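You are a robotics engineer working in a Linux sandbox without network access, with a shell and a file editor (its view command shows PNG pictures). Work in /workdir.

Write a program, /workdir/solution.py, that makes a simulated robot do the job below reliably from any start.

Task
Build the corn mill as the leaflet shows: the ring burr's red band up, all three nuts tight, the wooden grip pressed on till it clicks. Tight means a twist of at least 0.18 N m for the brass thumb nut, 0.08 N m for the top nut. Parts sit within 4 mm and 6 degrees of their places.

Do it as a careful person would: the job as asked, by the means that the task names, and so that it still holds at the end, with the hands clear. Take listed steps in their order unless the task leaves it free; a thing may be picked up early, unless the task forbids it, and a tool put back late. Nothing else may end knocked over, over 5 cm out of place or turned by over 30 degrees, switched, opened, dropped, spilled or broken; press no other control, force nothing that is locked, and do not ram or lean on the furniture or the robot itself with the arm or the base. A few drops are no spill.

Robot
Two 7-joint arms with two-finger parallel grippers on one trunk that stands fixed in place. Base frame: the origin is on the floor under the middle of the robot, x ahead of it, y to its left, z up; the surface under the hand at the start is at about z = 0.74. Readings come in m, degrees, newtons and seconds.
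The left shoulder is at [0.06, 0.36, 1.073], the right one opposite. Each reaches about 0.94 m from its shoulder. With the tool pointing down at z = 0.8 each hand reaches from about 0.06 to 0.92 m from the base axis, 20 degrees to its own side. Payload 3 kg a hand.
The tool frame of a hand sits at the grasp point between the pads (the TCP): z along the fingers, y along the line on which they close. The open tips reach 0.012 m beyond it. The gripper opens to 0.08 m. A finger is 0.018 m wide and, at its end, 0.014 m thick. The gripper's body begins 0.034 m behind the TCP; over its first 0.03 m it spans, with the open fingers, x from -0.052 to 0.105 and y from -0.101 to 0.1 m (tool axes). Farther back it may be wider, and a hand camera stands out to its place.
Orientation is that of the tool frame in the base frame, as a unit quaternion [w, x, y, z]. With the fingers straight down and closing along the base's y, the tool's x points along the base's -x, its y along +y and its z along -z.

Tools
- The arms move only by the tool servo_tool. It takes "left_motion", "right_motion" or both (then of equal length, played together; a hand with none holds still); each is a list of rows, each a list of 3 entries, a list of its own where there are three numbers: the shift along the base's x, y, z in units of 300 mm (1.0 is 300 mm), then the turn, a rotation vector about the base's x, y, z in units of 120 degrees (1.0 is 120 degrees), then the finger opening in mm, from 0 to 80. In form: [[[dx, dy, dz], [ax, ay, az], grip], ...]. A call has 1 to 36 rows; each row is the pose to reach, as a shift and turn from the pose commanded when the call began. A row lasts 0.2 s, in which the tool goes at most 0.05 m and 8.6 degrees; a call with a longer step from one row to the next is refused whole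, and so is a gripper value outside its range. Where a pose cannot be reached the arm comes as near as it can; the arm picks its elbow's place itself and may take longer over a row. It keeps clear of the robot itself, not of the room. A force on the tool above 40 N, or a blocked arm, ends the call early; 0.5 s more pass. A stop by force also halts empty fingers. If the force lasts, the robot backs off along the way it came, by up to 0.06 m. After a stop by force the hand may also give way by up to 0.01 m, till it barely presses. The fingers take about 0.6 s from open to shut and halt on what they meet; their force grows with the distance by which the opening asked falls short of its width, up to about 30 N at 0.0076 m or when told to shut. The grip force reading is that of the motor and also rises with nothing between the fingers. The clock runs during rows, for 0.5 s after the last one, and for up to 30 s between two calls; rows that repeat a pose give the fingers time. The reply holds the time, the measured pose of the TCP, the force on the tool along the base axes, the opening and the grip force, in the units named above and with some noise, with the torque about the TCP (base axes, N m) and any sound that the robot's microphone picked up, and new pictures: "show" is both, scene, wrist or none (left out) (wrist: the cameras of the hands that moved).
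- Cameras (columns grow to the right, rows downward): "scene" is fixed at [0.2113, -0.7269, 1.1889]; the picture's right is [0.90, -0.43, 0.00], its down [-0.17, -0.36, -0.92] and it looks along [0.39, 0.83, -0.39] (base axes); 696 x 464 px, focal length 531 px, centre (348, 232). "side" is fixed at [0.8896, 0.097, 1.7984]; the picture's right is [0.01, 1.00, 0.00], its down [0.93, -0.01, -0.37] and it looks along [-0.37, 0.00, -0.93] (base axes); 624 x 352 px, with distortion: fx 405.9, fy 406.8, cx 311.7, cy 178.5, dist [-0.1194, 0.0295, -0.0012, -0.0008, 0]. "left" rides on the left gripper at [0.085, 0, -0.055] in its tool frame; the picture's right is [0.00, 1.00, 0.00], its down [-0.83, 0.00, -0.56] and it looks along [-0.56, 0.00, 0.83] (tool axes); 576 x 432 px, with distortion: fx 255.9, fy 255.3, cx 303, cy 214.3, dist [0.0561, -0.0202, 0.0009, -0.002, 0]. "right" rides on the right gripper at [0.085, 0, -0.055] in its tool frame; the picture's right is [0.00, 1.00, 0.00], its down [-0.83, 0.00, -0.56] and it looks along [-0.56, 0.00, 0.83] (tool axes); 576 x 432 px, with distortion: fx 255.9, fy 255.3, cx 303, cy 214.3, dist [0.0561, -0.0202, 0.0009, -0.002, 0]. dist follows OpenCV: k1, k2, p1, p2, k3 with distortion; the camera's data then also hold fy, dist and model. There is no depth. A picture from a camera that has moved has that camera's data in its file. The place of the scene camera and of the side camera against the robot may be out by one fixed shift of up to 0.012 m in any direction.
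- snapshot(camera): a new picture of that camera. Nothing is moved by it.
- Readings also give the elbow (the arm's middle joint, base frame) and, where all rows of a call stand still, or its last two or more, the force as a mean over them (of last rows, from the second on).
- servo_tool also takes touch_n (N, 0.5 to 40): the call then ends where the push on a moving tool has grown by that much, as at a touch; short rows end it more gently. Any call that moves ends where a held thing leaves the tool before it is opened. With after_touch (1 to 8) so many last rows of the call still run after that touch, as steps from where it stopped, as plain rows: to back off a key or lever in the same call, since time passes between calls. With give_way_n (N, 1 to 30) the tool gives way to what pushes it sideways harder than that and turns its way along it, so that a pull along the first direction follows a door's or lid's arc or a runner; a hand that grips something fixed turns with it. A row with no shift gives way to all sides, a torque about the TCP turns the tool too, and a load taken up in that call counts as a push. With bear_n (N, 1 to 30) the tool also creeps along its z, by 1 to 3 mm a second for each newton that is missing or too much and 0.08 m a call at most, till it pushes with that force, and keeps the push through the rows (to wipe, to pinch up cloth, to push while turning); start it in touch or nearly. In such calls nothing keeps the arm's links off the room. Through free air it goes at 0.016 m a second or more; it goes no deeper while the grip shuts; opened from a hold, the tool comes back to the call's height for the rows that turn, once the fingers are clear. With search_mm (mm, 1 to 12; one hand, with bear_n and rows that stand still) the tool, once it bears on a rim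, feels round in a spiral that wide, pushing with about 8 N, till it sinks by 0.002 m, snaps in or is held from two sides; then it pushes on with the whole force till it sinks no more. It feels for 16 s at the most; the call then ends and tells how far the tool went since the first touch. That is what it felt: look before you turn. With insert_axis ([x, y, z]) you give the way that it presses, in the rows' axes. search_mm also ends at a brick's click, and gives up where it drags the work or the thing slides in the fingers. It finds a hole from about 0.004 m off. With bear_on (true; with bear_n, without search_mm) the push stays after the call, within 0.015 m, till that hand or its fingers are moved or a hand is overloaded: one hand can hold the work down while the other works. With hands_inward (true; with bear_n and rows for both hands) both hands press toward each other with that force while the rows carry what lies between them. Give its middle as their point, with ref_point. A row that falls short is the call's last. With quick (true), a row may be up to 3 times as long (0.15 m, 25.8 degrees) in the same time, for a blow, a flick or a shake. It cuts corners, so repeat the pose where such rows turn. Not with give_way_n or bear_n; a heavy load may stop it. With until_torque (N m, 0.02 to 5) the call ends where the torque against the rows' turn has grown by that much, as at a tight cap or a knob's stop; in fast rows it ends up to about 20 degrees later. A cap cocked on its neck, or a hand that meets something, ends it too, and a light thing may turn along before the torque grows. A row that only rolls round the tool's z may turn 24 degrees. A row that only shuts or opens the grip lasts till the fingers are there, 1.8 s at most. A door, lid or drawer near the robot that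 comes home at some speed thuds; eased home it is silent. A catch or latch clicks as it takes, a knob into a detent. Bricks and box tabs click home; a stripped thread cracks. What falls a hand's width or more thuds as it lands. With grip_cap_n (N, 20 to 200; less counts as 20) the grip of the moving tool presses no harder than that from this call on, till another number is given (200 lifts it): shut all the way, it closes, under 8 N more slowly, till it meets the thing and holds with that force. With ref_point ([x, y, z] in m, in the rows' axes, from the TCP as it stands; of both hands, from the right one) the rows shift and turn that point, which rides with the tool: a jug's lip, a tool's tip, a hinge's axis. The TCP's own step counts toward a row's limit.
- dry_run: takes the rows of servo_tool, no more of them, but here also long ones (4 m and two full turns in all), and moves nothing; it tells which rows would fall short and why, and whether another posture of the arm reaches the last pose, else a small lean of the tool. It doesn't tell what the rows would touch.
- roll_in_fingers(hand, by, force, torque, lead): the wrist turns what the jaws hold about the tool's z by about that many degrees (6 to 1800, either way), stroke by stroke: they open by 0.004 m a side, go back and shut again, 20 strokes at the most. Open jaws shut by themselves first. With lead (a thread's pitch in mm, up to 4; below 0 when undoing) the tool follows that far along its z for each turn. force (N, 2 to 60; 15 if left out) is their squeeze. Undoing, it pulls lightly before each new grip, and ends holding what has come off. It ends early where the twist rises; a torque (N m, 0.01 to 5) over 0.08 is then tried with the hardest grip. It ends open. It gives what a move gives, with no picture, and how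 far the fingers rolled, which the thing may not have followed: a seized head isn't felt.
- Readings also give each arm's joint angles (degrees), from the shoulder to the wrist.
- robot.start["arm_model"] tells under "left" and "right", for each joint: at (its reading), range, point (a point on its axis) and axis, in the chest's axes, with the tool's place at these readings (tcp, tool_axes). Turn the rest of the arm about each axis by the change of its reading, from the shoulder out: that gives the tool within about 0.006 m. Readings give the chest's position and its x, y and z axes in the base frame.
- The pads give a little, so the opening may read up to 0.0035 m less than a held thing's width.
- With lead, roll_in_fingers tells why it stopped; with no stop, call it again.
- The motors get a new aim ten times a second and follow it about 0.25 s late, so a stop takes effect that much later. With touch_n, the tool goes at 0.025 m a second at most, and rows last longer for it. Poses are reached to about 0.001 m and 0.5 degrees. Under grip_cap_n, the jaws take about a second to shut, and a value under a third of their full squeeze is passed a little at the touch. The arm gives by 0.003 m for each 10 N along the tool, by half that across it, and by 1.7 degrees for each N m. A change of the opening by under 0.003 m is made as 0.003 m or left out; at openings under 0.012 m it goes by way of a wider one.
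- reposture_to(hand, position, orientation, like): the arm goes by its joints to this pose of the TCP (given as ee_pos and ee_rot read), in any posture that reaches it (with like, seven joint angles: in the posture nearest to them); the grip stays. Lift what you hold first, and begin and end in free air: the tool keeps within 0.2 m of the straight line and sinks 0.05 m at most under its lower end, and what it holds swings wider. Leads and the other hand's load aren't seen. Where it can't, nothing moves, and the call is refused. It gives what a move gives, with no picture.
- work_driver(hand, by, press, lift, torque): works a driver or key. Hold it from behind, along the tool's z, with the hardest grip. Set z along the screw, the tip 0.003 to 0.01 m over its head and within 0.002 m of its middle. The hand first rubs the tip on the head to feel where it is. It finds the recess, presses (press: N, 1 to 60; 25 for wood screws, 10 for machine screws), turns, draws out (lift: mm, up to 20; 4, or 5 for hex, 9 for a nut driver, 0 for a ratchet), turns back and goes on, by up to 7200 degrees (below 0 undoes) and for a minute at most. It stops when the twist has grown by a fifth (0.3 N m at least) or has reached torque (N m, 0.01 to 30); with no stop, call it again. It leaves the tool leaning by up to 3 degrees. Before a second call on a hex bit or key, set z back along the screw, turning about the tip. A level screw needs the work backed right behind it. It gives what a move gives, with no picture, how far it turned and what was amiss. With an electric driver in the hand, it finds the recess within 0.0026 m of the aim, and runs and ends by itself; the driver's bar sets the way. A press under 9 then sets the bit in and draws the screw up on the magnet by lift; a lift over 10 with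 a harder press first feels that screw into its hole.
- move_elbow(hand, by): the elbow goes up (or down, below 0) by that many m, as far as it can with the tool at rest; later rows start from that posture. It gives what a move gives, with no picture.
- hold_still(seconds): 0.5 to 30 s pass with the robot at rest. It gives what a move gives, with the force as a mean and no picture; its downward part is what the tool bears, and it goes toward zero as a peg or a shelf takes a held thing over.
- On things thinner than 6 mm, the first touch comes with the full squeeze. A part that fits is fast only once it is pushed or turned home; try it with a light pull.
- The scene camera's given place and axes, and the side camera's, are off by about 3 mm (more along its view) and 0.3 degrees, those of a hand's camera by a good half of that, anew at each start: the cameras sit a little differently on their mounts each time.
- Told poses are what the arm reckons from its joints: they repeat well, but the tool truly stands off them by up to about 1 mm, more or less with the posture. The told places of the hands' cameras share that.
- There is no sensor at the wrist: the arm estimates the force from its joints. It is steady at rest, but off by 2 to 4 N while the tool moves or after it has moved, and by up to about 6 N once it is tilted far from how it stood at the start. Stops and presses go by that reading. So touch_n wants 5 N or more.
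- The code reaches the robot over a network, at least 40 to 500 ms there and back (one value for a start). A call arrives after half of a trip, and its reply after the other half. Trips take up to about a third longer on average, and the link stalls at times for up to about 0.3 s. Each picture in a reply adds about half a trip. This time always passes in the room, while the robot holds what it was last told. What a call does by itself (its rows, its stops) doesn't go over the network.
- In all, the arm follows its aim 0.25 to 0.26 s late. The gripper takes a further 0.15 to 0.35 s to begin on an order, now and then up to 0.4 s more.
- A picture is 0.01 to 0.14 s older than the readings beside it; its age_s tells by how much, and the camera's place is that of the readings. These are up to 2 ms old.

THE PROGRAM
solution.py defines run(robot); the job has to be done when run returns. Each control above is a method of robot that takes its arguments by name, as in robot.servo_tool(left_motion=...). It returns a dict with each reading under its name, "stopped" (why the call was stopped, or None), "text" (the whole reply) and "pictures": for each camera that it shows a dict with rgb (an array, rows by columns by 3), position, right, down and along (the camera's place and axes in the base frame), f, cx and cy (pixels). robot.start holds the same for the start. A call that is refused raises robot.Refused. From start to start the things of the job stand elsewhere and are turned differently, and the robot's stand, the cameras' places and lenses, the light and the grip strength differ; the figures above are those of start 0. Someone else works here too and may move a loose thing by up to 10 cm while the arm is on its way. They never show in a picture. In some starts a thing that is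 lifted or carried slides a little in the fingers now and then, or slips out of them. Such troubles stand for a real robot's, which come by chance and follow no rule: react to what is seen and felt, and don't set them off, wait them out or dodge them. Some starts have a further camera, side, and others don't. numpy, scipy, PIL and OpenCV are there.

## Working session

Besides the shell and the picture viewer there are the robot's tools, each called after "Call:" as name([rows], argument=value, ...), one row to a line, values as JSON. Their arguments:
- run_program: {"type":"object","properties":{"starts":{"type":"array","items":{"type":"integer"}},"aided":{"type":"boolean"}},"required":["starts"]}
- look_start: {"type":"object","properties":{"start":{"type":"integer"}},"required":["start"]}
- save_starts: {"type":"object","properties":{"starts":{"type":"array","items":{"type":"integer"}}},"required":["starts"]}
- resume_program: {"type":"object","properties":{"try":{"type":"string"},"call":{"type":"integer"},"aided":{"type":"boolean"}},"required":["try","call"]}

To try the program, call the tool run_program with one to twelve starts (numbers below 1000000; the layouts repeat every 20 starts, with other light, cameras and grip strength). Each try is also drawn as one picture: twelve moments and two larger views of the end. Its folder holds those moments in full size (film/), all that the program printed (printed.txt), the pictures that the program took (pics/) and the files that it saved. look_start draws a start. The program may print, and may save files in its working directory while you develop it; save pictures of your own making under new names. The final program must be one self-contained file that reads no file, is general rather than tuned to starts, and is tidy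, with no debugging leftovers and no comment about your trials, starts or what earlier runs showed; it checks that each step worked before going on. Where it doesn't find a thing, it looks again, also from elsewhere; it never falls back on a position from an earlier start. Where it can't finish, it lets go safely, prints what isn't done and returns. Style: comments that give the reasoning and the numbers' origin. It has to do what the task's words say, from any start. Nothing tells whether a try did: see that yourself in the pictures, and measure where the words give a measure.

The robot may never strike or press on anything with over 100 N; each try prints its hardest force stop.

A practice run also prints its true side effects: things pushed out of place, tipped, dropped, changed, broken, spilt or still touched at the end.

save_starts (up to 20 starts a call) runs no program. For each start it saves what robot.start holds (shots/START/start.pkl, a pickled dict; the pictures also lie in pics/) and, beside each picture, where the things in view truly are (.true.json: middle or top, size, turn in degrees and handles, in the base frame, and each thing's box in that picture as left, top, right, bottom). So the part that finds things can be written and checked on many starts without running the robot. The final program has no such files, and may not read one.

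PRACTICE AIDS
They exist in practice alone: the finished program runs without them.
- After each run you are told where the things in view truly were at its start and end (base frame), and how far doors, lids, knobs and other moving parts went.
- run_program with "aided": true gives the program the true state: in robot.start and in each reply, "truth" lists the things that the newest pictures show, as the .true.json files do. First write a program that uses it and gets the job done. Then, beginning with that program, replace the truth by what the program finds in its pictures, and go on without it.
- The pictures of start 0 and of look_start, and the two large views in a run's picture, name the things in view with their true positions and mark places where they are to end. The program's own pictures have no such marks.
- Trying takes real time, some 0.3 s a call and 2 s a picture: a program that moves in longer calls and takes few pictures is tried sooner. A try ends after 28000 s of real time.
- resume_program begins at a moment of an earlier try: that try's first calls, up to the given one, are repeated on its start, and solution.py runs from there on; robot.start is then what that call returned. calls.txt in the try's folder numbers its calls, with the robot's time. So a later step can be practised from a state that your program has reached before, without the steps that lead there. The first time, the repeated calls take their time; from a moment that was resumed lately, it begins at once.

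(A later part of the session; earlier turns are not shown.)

View /workdir/v/sc0.jpg

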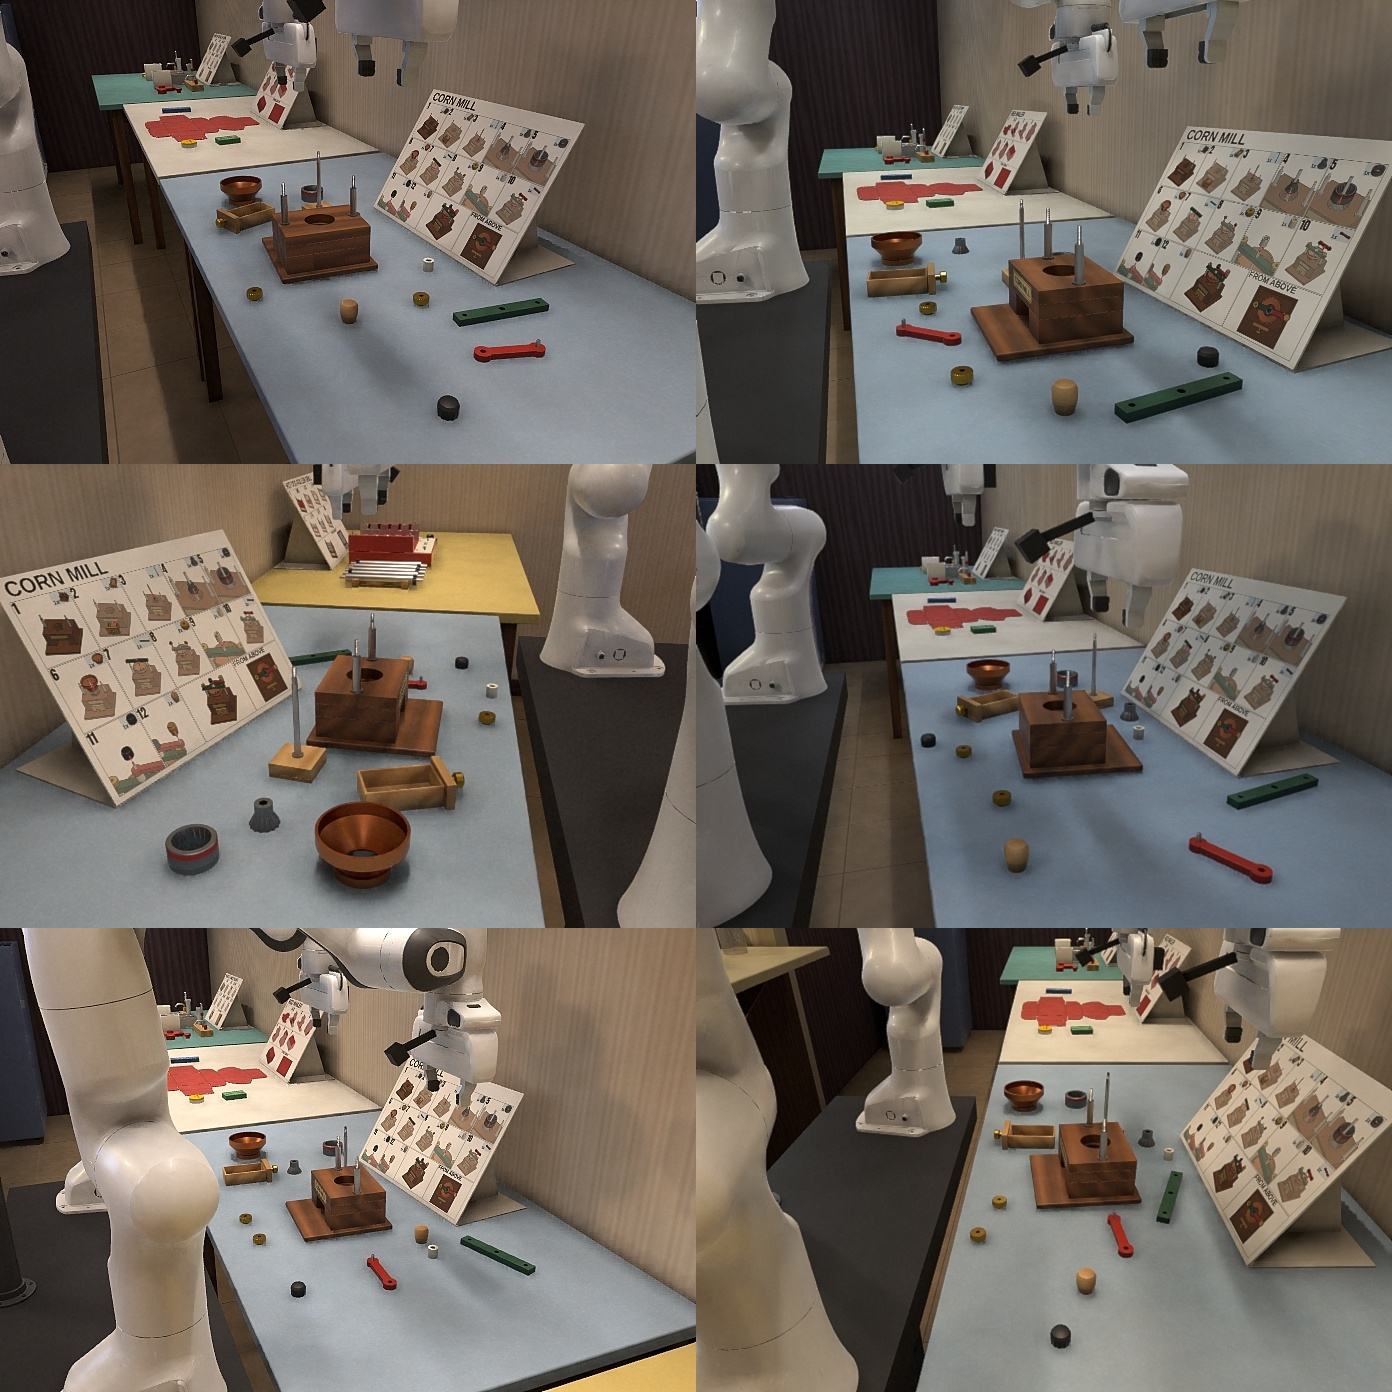

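View /workdir/v/sc6.jpg

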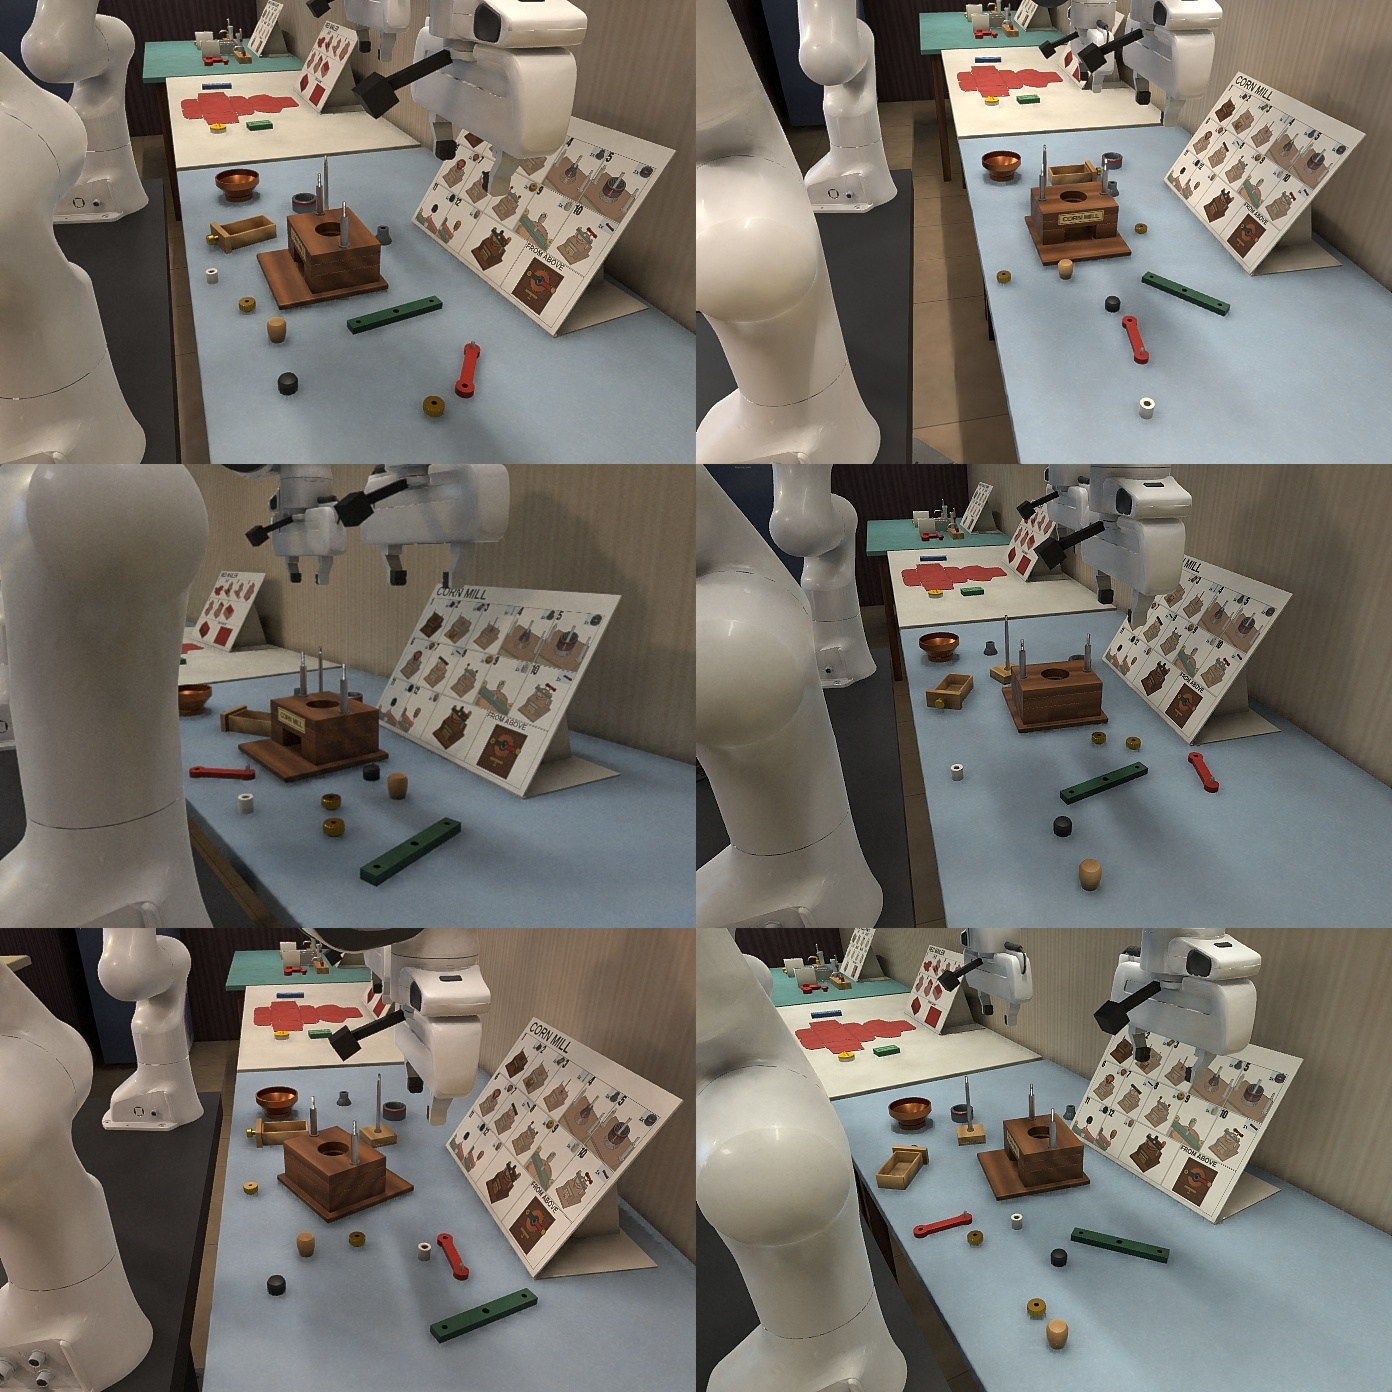

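```bash
cd /workdir; python3 -c "
import json,glob,pickle,numpy as np
rows={}
for s in range(20):
    th={}
    fs=glob.glob('shots/%d/pics/*.true.json'%s)
    for f in fs:
        for t in json.load(open(f))['things']:
            th[(t['name'],tuple(t['centre']))]=t
    d=pickle.load(open('shots/%d/start.pkl'%s,'rb'))
    b=[t for t in th.values() if t['name']=='mill body'][0]
    l=[t for t in th.values() if t['name']=='mill leaflet']
    print(s,len(th),'body',b['centre'],b['yaw'],b['size'],'leaf',l and (l[0]['centre'][:2],l[0]['yaw']), 'L',d['left_ee_pos'],'R',d['right_ee_pos'],d['chest position'][2], d['pictures']['scene']['position'], round(d['pictures']['left']['f']))
    for t in th.values(): rows.setdefault(t['name'],[]).append(t['centre']+t['size']+[t['tilt']])
for k,v in rows.items():
    v=np.array(v);print(k,len(v),v.min(0),v.max(0))
"
```

```text
0 15 body [0.555, 0.115, 0.82] 174.0 [0.176, 0.185, 0.161] leaf ([0.875, 0.091], -89.0) L [0.576, 0.2936, 1.0409] R [0.5159, -0.1948, 1.1162] 1.073 [ 0.2113 -0.7269  1.1889] 256
1 15 body [0.458, 0.007, 0.82] -91.0 [0.176, 0.185, 0.161] leaf ([0.764, 0.002], -85.0) L [0.5889, 0.2033, 1.04] R [0.5028, -0.2437, 1.0985] 1.073 [ 0.2055 -0.7347  1.0718] 256
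2 15 body [0.406, -0.009, 0.82] -91.0 [0.176, 0.185, 0.161] leaf ([0.715, 0.036], -108.0) L [0.4065, 0.0534, 1.0833] R [0.5282, -0.3712, 1.0167] 1.073 [0.301  0.8337 1.1794] 256
3 14 body [0.552, -0.12, 0.82] 84.0 [0.176, 0.185, 0.161] leaf [] L [0.4095, 0.0349, 1.1107] R [0.5153, -0.371, 1.0238] 1.0731 [ 0.2783 -0.9434  1.1336] 256
4 15 body [0.458, 0.06, 0.82] -95.0 [0.176, 0.185, 0.161] leaf ([0.745, 0.149], -84.0) L [0.4978, 0.2336, 1.1186] R [0.5426, -0.2144, 1.0798] 1.0729 [ 0.0203 -1.0662  1.3522] 256
5 15 body [0.412, 0.09, 0.82] -84.0 [0.176, 0.185, 0.161] leaf ([0.736, 0.063], -89.0) L [0.5059, 0.2766, 1.0446] R [0.5754, -0.1481, 1.0805] 1.0731 [ 0.346  -0.728   1.2697] 256
6 15 body [0.414, -0.063, 0.82] -88.0 [0.176, 0.185, 0.161] leaf ([0.766, -0.117], -85.0) L [0.5334, 0.0129, 1.0999] R [0.4607, -0.4355, 1.0669] 1.0731 [ 0.213  -0.8529  1.2419] 256
7 15 body [0.494, 0.071, 0.82] 1.0 [0.176, 0.185, 0.161] leaf ([0.873, 0.085], -91.0) L [0.5644, 0.254, 1.013] R [0.5308, -0.1729, 1.0896] 1.0729 [ 0.2389 -0.8351  1.3141] 256
8 15 body [0.421, -0.03, 0.82] -90.0 [0.176, 0.185, 0.161] leaf ([0.689, -0.138], -96.0) L [0.4794, 0.0753, 1.024] R [0.4108, -0.3076, 1.0355] 1.0729 [-1.0000e-04 -7.8680e-01  1.0621e+00] 256
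9 15 body [0.47, 0.047, 0.82] 177.0 [0.176, 0.185, 0.161] leaf ([0.759, 0.042], -91.0) L [0.5451, 0.1652, 1.043] R [0.4562, -0.2644, 1.0433] 1.073 [ 0.1826 -0.8215  1.229 ] 256
10 15 body [0.417, -0.025, 0.82] 116.0 [0.176, 0.185, 0.161] leaf ([0.742, -0.109], -90.0) L [0.5161, 0.1645, 1.0477] R [0.4728, -0.3129, 1.0272] 1.0731 [ 0.3072 -0.8805  1.2714] 256
11 15 body [0.491, -0.052, 0.82] -103.0 [0.176, 0.185, 0.161] leaf ([0.753, -0.156], -87.0) L [0.4828, 0.0457, 1.037] R [0.5059, -0.3724, 1.0579] 1.0731 [ 0.0598 -0.8091  1.2645] 256
12 15 body [0.501, -0.036, 0.82] -91.0 [0.176, 0.185, 0.161] leaf ([0.831, -0.109], -96.0) L [0.6007, 0.1084, 1.115] R [0.5263, -0.3579, 1.0177] 1.073 [0.1143 0.8118 1.242 ] 256
13 14 body [0.529, -0.036, 0.82] -108.0 [0.176, 0.185, 0.161] leaf [] L [0.5332, 0.124, 1.0761] R [0.5022, -0.4046, 1.0723] 1.0731 [ 0.0856 -0.7703  1.1879] 256
14 15 body [0.43, 0.033, 0.82] -90.0 [0.176, 0.185, 0.161] leaf ([0.741, -0.023], -91.0) L [0.4057, 0.0621, 1.0694] R [0.4357, -0.2854, 1.0772] 1.073 [ 0.377  -0.7799  1.2494] 256
15 15 body [0.529, 0.069, 0.82] -93.0 [0.176, 0.185, 0.161] leaf ([0.847, -0.033], -90.0) L [0.5361, 0.1526, 1.0972] R [0.4785, -0.209, 1.0682] 1.073 [ 0.1904 -1.0896  1.4086] 256
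16 15 body [0.421, 0.02, 0.82] -90.0 [0.176, 0.185, 0.161] leaf ([0.715, 0.056], -87.0) L [0.5995, 0.2258, 1.0866] R [0.5387, -0.2461, 1.0797] 1.0731 [ 0.2261 -0.7892  1.2597] 256
17 15 body [0.525, 0.025, 0.82] -92.0 [0.176, 0.185, 0.161] leaf ([0.755, 0.032], -89.0) L [0.5867, 0.2003, 1.0214] R [0.6215, -0.2589, 1.0676] 1.0729 [-1.4000e-03 -1.2055e+00  1.4752e+00] 256
18 15 body [0.528, 0.094, 0.82] -2.0 [0.176, 0.185, 0.161] leaf ([0.768, -0.021], -93.0) L [0.4995, 0.1508, 1.0996] R [0.5695, -0.3597, 1.0138] 1.0732 [ 0.2069 -0.7559  1.226 ] 256
19 15 body [0.447, 0.07, 0.82] -76.0 [0.176, 0.185, 0.161] leaf ([0.816, 0.119], -85.0) L [0.5599, 0.2387, 1.1048] R [0.6121, -0.3282, 1.0139] 1.0732 [ 0.0918 -0.72    1.1765] 256
mill body 20 [ 0.406 -0.12   0.82   0.176  0.185  0.161  0.   ] [0.555 0.115 0.82  0.176 0.185 0.161 0.   ]
meal drawer 20 [0.273 0.079 0.758 0.072 0.13  0.036 0.   ] [0.611 0.384 0.758 0.072 0.13  0.036 0.   ]
spindle 20 [0.419 0.102 0.818 0.016 0.016 0.143 0.   ] [0.682 0.309 0.818 0.016 0.016 0.143 0.   ]
cone burr 20 [ 0.246 -0.131  0.754  0.037  0.037  0.029  0.   ] [0.767 0.468 0.754 0.037 0.037 0.029 0.   ]
ring burr 20 [0.25  0.159 0.754 0.054 0.054 0.028 0.   ] [0.738 0.446 0.754 0.054 0.054 0.028 0.   ]
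copper hopper 20 [0.275 0.049 0.765 0.098 0.098 0.051 0.   ] [0.565 0.498 0.765 0.098 0.098 0.051 0.   ]
bridge 20 [ 0.361 -0.421  0.746  0.156  0.022  0.012  0.   ] [0.783 0.035 0.746 0.156 0.022 0.012 0.   ]
spacer 20 [ 0.213 -0.385  0.75   0.019  0.019  0.02   0.   ] [0.716 0.249 0.75  0.019 0.019 0.02  0.   ]
crank 20 [ 0.253 -0.458  0.751  0.1    0.024  0.022  0.   ] [0.677 0.033 0.751 0.1   0.024 0.022 0.   ]
brass thumb nut 40 [ 0.234 -0.413  0.747  0.026  0.026  0.015  0.   ] [0.64  0.127 0.747 0.026 0.026 0.015 0.   ]
top nut 20 [ 0.283 -0.339  0.75   0.026  0.026  0.02   0.   ] [0.609 0.043 0.75  0.026 0.026 0.02  0.   ]
wooden grip 20 [ 0.26  -0.439  0.756  0.028  0.028  0.033  0.   ] [ 0.683 -0.057  0.756  0.028  0.028  0.033  0.   ]
peg block 20 [0.419 0.102 0.75  0.06  0.06  0.021 0.   ] [0.682 0.309 0.75  0.06  0.06  0.021 0.   ]
mill leaflet 18 [ 0.689 -0.156  0.873  0.42   0.193  0.265  0.   ] [0.875 0.149 0.873 0.42  0.193 0.265 0.   ]
```

```bash
cd /workdir; mkdir -p dev; cat > dev/base.py <<'EOF'
import math, pickle, time
import numpy as np, cv2
from scipy.spatial.transform import Rotation as Rot
def quat2R(q): return Rot.from_quat([q[1],q[2],q[3],q[0]]).as_matrix()
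def Rz(d): return Rot.from_euler('z',d,degrees=True).as_matrix()
def Ry(d): return Rot.from_euler('y',d,degrees=True).as_matrix()
def Rx(d): return Rot.from_euler('x',d,degrees=True).as_matrix()
DOWN=np.diag([-1.,1.,-1.])
def down(yaw): return Rz(yaw)@DOWN
class Arm:
    def __init__(s,robot,hand):
        s.robot=robot; s.hand=hand; s.last=robot.start
        s.p=np.array(s.last[hand+'_ee_pos']); s.R=quat2R(s.last[hand+'_ee_rot']); s.g=min(80,s.last[hand+'_gripper_width']*1000)
    def rd(s,k): return np.array(s.last[s.hand+'_'+k])
    def sync(s):
        s.p=s.rd('ee_pos'); s.R=quat2R(s.rd('ee_rot'))
    def move(s,p=None,R=None,g=None,step=0.04,astep=8,hold=0,**kw):
        p=s.p.copy() if p is None else np.array(p,float); R=s.R if R is None else R; g=s.g if g is None else g
        while True:
            d=p-s.p; rv=Rot.from_matrix(R@s.R.T).as_rotvec(degrees=True)
            n=max(1,int(math.ceil(max(np.linalg.norm(d)/step,np.linalg.norm(rv)/astep))))
            m=min(n,36-hold)
            rows=[[list(d*(i+1)/n/0.3),list(rv*(i+1)/n/120),float(g)] for i in range(m)]
            rows+= [rows[-1]]*hold
            s.last=s.robot.servo_tool(**{s.hand+'_motion':rows},**kw)
            s.g=g
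            if s.last['stopped']:
                print('stopped',s.last['stopped']); s.sync(); return s.last
            s.p=s.p+d*m/n; s.R=Rot.from_rotvec(rv*m/n,degrees=True).as_matrix()@s.R
            if m==n: return s.last
    def snap(s): return s.robot.snapshot(camera=s.hand)['pictures'][s.hand]
EOF
cat dev/base.py > solution.py; cat >> solution.py <<'EOF'
def run(robot):
    T={t['name']:t for t in robot.start['truth']} if isinstance(robot.start['truth'],list) else robot.start['truth']
    print(robot.start['truth'])
    L=Arm(robot,'left'); Rr=Arm(robot,'right')
    Rr.move([0.4,-0.45,1.1])
    # leaflet of start 16
    c=np.array([0.715,0.056,0.873]); yaw=3
    Z=Rz(yaw)
    foot=c+Z@np.array([-0.0965,0,0]); foot[2]=0.74
    up=Z@np.array([math.sin(math.radians(25)),0,math.cos(math.radians(25))]); nrm=Z@np.array([-math.cos(math.radians(25)),0,math.sin(math.radians(25))])
    side=Z@np.array([0,1,0])
    R=Z@Ry(-25)@DOWN
    for v in (0.23,0.15,0.09):
        for u in (0.14,0.05,-0.05,-0.14):
            tgt=foot+up*v+side*u
            al=R@np.array([-0.56,0,0.83])
            cam=tgt-al*0.15
            p=cam-R@np.array([0.085,0,-0.055])
            r=L.move(p,R,touch_n=None) if False else L.move(p,R)
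            print(r['text'])
            L.snap()
EOF
```

```text
(no output)
```

Call:
run_program(starts=[16], aided=true)

```text
start 16: the program ran to its end; ended at 19 s after 25 calls; force stops 0; side effects: none; picture: runs/002_start16/film.png
truly, at the start (base frame, m): mill body middle [0.421, 0.02, 0.82], turned -90.0 degrees; meal drawer middle [0.379, 0.205, 0.758], turned -91.0 degrees; spindle middle [0.503, 0.198, 0.818], turned -69.0 degrees; cone burr middle [0.48, 0.325, 0.754], turned 10.0 degrees; ring burr middle [0.25, 0.171, 0.754], turned -66.0 degrees; copper hopper middle [0.371, 0.41, 0.765], turned 108.0 degrees; bridge middle [0.491, -0.279, 0.746], turned 139.0 degrees; spacer middle [0.213, -0.137, 0.75], turned -17.0 degrees; crank middle [0.253, 0.017, 0.751], turned 42.0 degrees; brass thumb nut middle [0.489, -0.372, 0.747], turned 99.0 degrees; brass thumb nut middle [0.449, -0.12, 0.747], turned 178.0 degrees; top nut middle [0.563, -0.165, 0.75], turned 104.0 degrees; wooden grip middle [0.564, -0.059, 0.756], turned 146.0 degrees; mill leaflet middle [0.715, 0.056, 0.873], turned -87.0 degrees; peg block middle [0.503, 0.198, 0.75], turned -69.0 degrees
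truly, at the end (base frame, m): mill body middle [0.421, 0.02, 0.82], turned -90.0 degrees; meal drawer middle [0.379, 0.205, 0.758], turned -91.0 degrees; spindle middle [0.503, 0.198, 0.818], turned -69.0 degrees; cone burr middle [0.48, 0.325, 0.754], turned 10.0 degrees; ring burr middle [0.25, 0.171, 0.754], turned -66.0 degrees; copper hopper middle [0.371, 0.41, 0.765], turned 108.0 degrees; bridge middle [0.491, -0.279, 0.746], turned 139.0 degrees; spacer middle [0.213, -0.137, 0.75], turned -17.0 degrees; crank middle [0.253, 0.017, 0.751], turned 42.0 degrees; brass thumb nut middle [0.489, -0.372, 0.747], turned 99.0 degrees; brass thumb nut middle [0.449, -0.12, 0.747], turned 178.0 degrees; top nut middle [0.563, -0.165, 0.75], turned 104.0 degrees; wooden grip middle [0.564, -0.059, 0.756], turned 146.0 degrees; mill leaflet middle [0.715, 0.056, 0.873], turned -87.0 degrees; peg block middle [0.503, 0.198, 0.75], turned -69.0 degrees
0]
chest position: [0.0001, -0.0002, 1.0731]
chest axes: [[1.0, 0.0001, 0.0], [-0.0001, 1.0, 0.0002], [0.0, -0.0002, 1.0]]
t: 16.8
left_ee_pos: [0.6255, 0.1011, 0.8852]
left_ee_rot: [0.216, -0.026, 0.976, 0.006]
left_contact_force: [-2.3, 0.3, -0.5]
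left_torque: [0.0, -0.4, 0.05]
left_gripper_width: 0.08
left_gripper_force: 0.0
left_joint angles: [27.3, 22.7, -4.6, 124.1, -40.7, 13.9, 64.4]
left_elbow: [0.2391, 0.275, 1.3331]
right_ee_pos: [0.3997, -0.4498, 1.0998]
right_ee_rot: [0.0, 0.0, 1.0, 0.0]
right_contact_force: [-1.8, -1.7, 2.3]
right_torque: [0.25, -0.23, 0.0]
right_gripper_width: 0.08
right_gripper_force: 0.0
right_joint angles: [-3.4, -37.4, -10.0, 148.9, -6.6, 68.2, -8.9]
right_elbow: [-0.0678, -0.3669, 1.373]
left joints allow a turn about the tool's z of: [290.0, -130.0]
chest position: [0.0001, 0.0002, 1.0731]
chest axes: [[1.0, 0.0, 0.0], [0.0, 1.0, -0.0002], [0.0, 0.0002, 1.0]]
t: 18.0
left_ee_pos: [0.6313, 0.0018, 0.8851]
left_ee_rot: [0.216, -0.026, 0.976, 0.006]
left_contact_force: [-1.3, 2.0, -1.2]
left_torque: [-0.38, -0.09, 0.04]
left_gripper_width: 0.08
left_gripper_force: 0.0
left_joint angles: [33.7, 29.5, -1.8, 111.8, -37.5, 22.1, 68.3]
left_elbow: [0.2508, 0.2362, 1.307]
right_ee_pos: [0.3998, -0.4497, 1.0997]
right_ee_rot: [0.0, 0.0, 1.0, 0.0]
right_contact_force: [0.3, -2.3, 0.8]
right_torque: [0.21, 0.01, 0.06]
right_gripper_width: 0.08
right_gripper_force: 0.1
right_joint angles: [-3.4, -37.4, -10.0, 148.9, -6.5, 68.2, -8.9]
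right_elbow: [-0.0678, -0.3669, 1.373]
left joints allow a turn about the tool's z of: [290.0, -110.0]
chest position: [0.0002, 0.0002, 1.0731]
chest axes: [[1.0, 0.0, -0.0001], [0.0, 1.0, -0.0002], [0.0001, 0.0002, 1.0]]
t: 19.2
left_ee_pos: [0.6355, -0.088, 0.8851]
left_ee_rot: [0.215, -0.025, 0.976, 0.006]
left_contact_force: [-2.1, 0.3, -0.6]
left_torque: [-0.17, -0.21, 0.08]
left_gripper_width: 0.08
left_gripper_force: 0.1
left_joint angles: [38.8, 37.7, 0.4, 97.3, -34.3, 30.6, 69.7]
left_elbow: [0.2609, 0.1981, 1.2729]
right_ee_pos: [0.3997, -0.4498, 1.0998]
right_ee_rot: [0.0, 0.0, 1.0, 0.0]
right_contact_force: [-0.4, -1.1, 1.8]
right_torque: [0.11, -0.16, 0.07]
right_gripper_width: 0.08
right_gripper_force: 0.1
right_joint angles: [-3.4, -37.4, -10.0, 148.9, -6.5, 68.2, -8.9]
right_elbow: [-0.0678, -0.3669, 1.373]
left joints allow a turn about the tool's z of: [290.0, -100.0]
chest position: [0.0001, 0.0002, 1.0731]
chest axes: [[1.0, -0.0001, 0.0], [0.0001, 1.0, -0.0002], [0.0, 0.0002, 1.0]]
```

```bash
cd /workdir; ls runs/002_start16 runs/002_start16/pics; head -c 5000 runs/002_start16/printed.txt; cat runs/002_start16/calls.txt | head; python3 -c "
import cv2,glob,numpy as np
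fs=sorted(glob.glob('runs/002_start16/pics/*left.png'))[-12:]
ims=[cv2.rotate(cv2.imread(f),cv2.ROTATE_180) for f in fs]
for k in range(3):
  cv2.imwrite('v/leaf%d.png'%k,cv2.resize(np.vstack([np.hstack(ims[4*k:4*k+2]),np.hstack(ims[4*k+2:4*k+4])]),None,fx=1.4,fy=1.4,interpolation=cv2.INTER_CUBIC))
"
```

```text
runs/002_start16:
calls.txt
film
film.png
pics
printed.txt
solution.py

runs/002_start16/pics:
000_left.json
000_left.png
000_right.json
000_right.png
000_scene.json
000_scene.png
000_side.json
000_side.png
003_left.json
003_left.png
005_left.json
005_left.png
008_left.json
008_left.png
010_left.json
010_left.png
012_left.json
012_left.png
014_left.json
014_left.png
017_left.json
017_left.png
019_left.json
019_left.png
021_left.json
021_left.png
023_left.json
023_left.png
026_left.json
026_left.png
028_left.json
028_left.png
[{'name': 'mill body', 'centre': [0.421, 0.02, 0.82], 'size': [0.176, 0.185, 0.161], 'yaw': -90.0, 'tilt': 0, 'foot_top_z': [0.74, 0.901]}, {'name': 'meal drawer', 'centre': [0.379, 0.205, 0.758], 'size': [0.072, 0.13, 0.036], 'yaw': -91.0, 'tilt': 0, 'foot_top_z': [0.74, 0.776]}, {'name': 'spindle', 'centre': [0.503, 0.198, 0.818], 'size': [0.016, 0.016, 0.143], 'yaw': -69.0, 'tilt': 0, 'foot_top_z': [0.746, 0.889]}, {'name': 'cone burr', 'centre': [0.48, 0.325, 0.754], 'size': [0.037, 0.037, 0.029], 'yaw': 10.0, 'tilt': 0, 'foot_top_z': [0.74, 0.769]}, {'name': 'ring burr', 'centre': [0.25, 0.171, 0.754], 'size': [0.054, 0.054, 0.028], 'yaw': -66.0, 'tilt': 0, 'foot_top_z': [0.74, 0.768]}, {'name': 'copper hopper', 'centre': [0.371, 0.41, 0.765], 'size': [0.098, 0.098, 0.051], 'yaw': 108.0, 'tilt': 0, 'foot_top_z': [0.74, 0.791]}, {'name': 'bridge', 'centre': [0.491, -0.279, 0.746], 'size': [0.156, 0.022, 0.012], 'yaw': 139.0, 'tilt': 0, 'foot_top_z':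 [0.74, 0.752]}, {'name': 'spacer', 'centre': [0.213, -0.137, 0.75], 'size': [0.019, 0.019, 0.02], 'yaw': -17.0, 'tilt': 0, 'foot_top_z': [0.74, 0.76]}, {'name': 'crank', 'centre': [0.253, 0.017, 0.751], 'size': [0.1, 0.024, 0.022], 'yaw': 42.0, 'tilt': 0, 'foot_top_z': [0.74, 0.762]}, {'name': 'brass thumb nut', 'centre': [0.489, -0.372, 0.747], 'size': [0.026, 0.026, 0.015], 'yaw': 99.0, 'tilt': 0, 'foot_top_z': [0.74, 0.755]}, {'name': 'brass thumb nut', 'centre': [0.449, -0.12, 0.747], 'size': [0.026, 0.026, 0.015], 'yaw': 178.0, 'tilt': 0, 'foot_top_z': [0.74, 0.755]}, {'name': 'top nut', 'centre': [0.563, -0.165, 0.75], 'size': [0.026, 0.026, 0.02], 'yaw': 104.0, 'tilt': 0, 'foot_top_z': [0.74, 0.76]}, {'name': 'wooden grip', 'centre': [0.564, -0.059, 0.756], 'size': [0.028, 0.028, 0.033], 'yaw': 146.0, 'tilt': 0, 'foot_top_z': [0.74, 0.773]}, {'name': 'mill leaflet', 'centre': [0.715, 0.056, 0.873], 'size': [0.42, 0.193, 0.265], 'yaw': -87.0, 'tilt': 0, 'foot_top_z': [0.74, 1.005]}, {'name': 'peg block', 'centre': [0.503, 0.198, 0.75], 'size': [0.06, 0.06, 0.021], 'yaw': -69.0, 'tilt': 0, 'foot_top_z': [0.74, 0.761]}]
t: 3.4
left_ee_pos: [0.6797, 0.1939, 1.0128]
left_ee_rot: [0.214, -0.025, 0.977, 0.005]
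left_contact_force: [-0.3, 1.3, -1.6]
left_torque: [-0.18, -0.23, 0.09]
left_gripper_width: 0.08
left_gripper_force: 0.0
left_joint angles: [10.9, 11.1, 4.3, 121.3, -19.3, 25.2, 33.7]
left_elbow: [0.1981, 0.3272, 1.3671]
right_ee_pos: [0.3996, -0.4497, 1.0997]
right_ee_rot: [0.0, 0.0, 1.0, 0.0]
right_contact_force: [-0.7, 0.1, -2.1]
right_torque: [0.03, -0.08, -0.02]
right_gripper_width: 0.08
right_gripper_force: 0.1
right_joint angles: [-3.4, -37.4, -10.0, 148.9, -6.5, 68.2, -8.9]
right_elbow: [-0.0678, -0.3669, 1.373]
left joints allow a turn about the tool's z of: [270.0, -90.0]
chest position: [-0.0001, -0.0, 1.0731]
chest axes: [[1.0, 0.0, 0.0002], [0.0, 1.0, 0.0], [-0.0002, 0.0, 1.0]]
t: 4.7
left_ee_pos: [0.6849, 0.1044, 1.0115]
left_ee_rot: [0.215, -0.025, 0.976, 0.005]
left_contact_force: [-1.2, 1.6, -0.1]
left_torque: [-0.18, -0.18, 0.11]
left_gripper_width: 0.08
left_gripper_force: 0.0
left_joint angles: [18.2, 16.6, 5.2, 112.7, -24.1, 30.4, 44.4]
left_elbow: [0.2179, 0.2999, 1.3521]
right_ee_pos: [0.3997, -0.4496, 1.0997]
right_ee_rot: [0.0, 0.0, 1.0, 0.0]
right_contact_force: [-0.7, 2.1, -0.8]
right_torque: [-0.27, -0.22, -0.05]
right_gripper_width: 0.08
right_gripper_force: 0.0
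right_joint angles: [-3.4, -37.4, -10.0, 148.9, -6.5, 68.2, -8.9]
right_elbow: [-0.0678, -0.3669, 1.373]
left joints allow a turn about the tool's z of: [270.0, -80.0]
chest position: [0.0001, 0.0001, 1.0731]
chest axes: [[1.0, 0.0, 0.0], [0.0, 1.0, -0.0001], [0.0, 0.0001, 1.0]]
t: 6.0
left_ee_pos: [0.6905, 0.0049, 1.0115]
left_ee_rot: [0.215, -0.026, 0.976, 0.006]
left_contact_force: [-0.3, 1.0, -0.9]
left_torque: [-0.3, -0.19, 0.03]
left_gripper_width: 0.08
left_gripper_force: 0.0
left_joint angles: [25.9, 25.0, 5.8, 99.4, -27.0, 37.6, 52.7]
left_elbow: [0.2431, 0.2619, 1.3253]
right_ee_pos: [0.3998, -0.4497, 1.0997]
right_ee_rot: [0.0, 0.0, 1.0, 0.0]
right_contact_force: [0.1, -0.4, -1.0]
right_torque: [0.04, -0.09, 0.02]
right_gripper_width: 0.08
right_gripper_force: 0.0
right_joint angles: [-3.4, -37.4, -10.0, 148.9, -6.6, 68.2, -8.9]
right_elbow: [-0.0678, -0.3669, 1.373]
left joints allow a turn about the tool's z of: [280.0, -70.0]
chest position: [0.0002, 0.0001, 1.0731]
chest axes: [[1.0, 0.0, -0.0001], [0.0, 1.0, -0.0001], [0.0001, 0.0001, 1.0]]
t: 7.2
left_ee_pos: [0.6947, -0.085, 1.0119]
left_ee_rot: [0.215, -0.026, 0.976, 0.006]
left_contact_force: [0.1, 2.1, 0.0]
left_torque: [-0.39, -0.07, 0.02]
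left_gripper_width: 0.08
left_gripper_force: 0.0
left_joint angles: [32.6, 35.1, 6.3, 82.7, -27.5, 46.0, 56.6]
left_elbow: [0.2651, 0.218, 1.2839]
right_ee_pos: [0.3998, -0.4497, 1.0997]
right_ee_rot: [0.0, 0.0, 1.0, 0.0]
right_contact_force: [-0.5, -0.2, -1.0]
right_torque: [0.07, -0.04, -0.02]
right_gripper_width: 0.08
right_gripper_force: 0.1
right_joint a1 2.1 s servo_tool
2 3.4 s servo_tool
3 3.5 s snapshot
4 4.7 s servo_tool
5 4.8 s snapshot
6 6.0 s servo_tool
7 6.0 s snapshot
8 7.2 s servo_tool
9 7.3 s snapshot
10 9.5 s servo_tool
```

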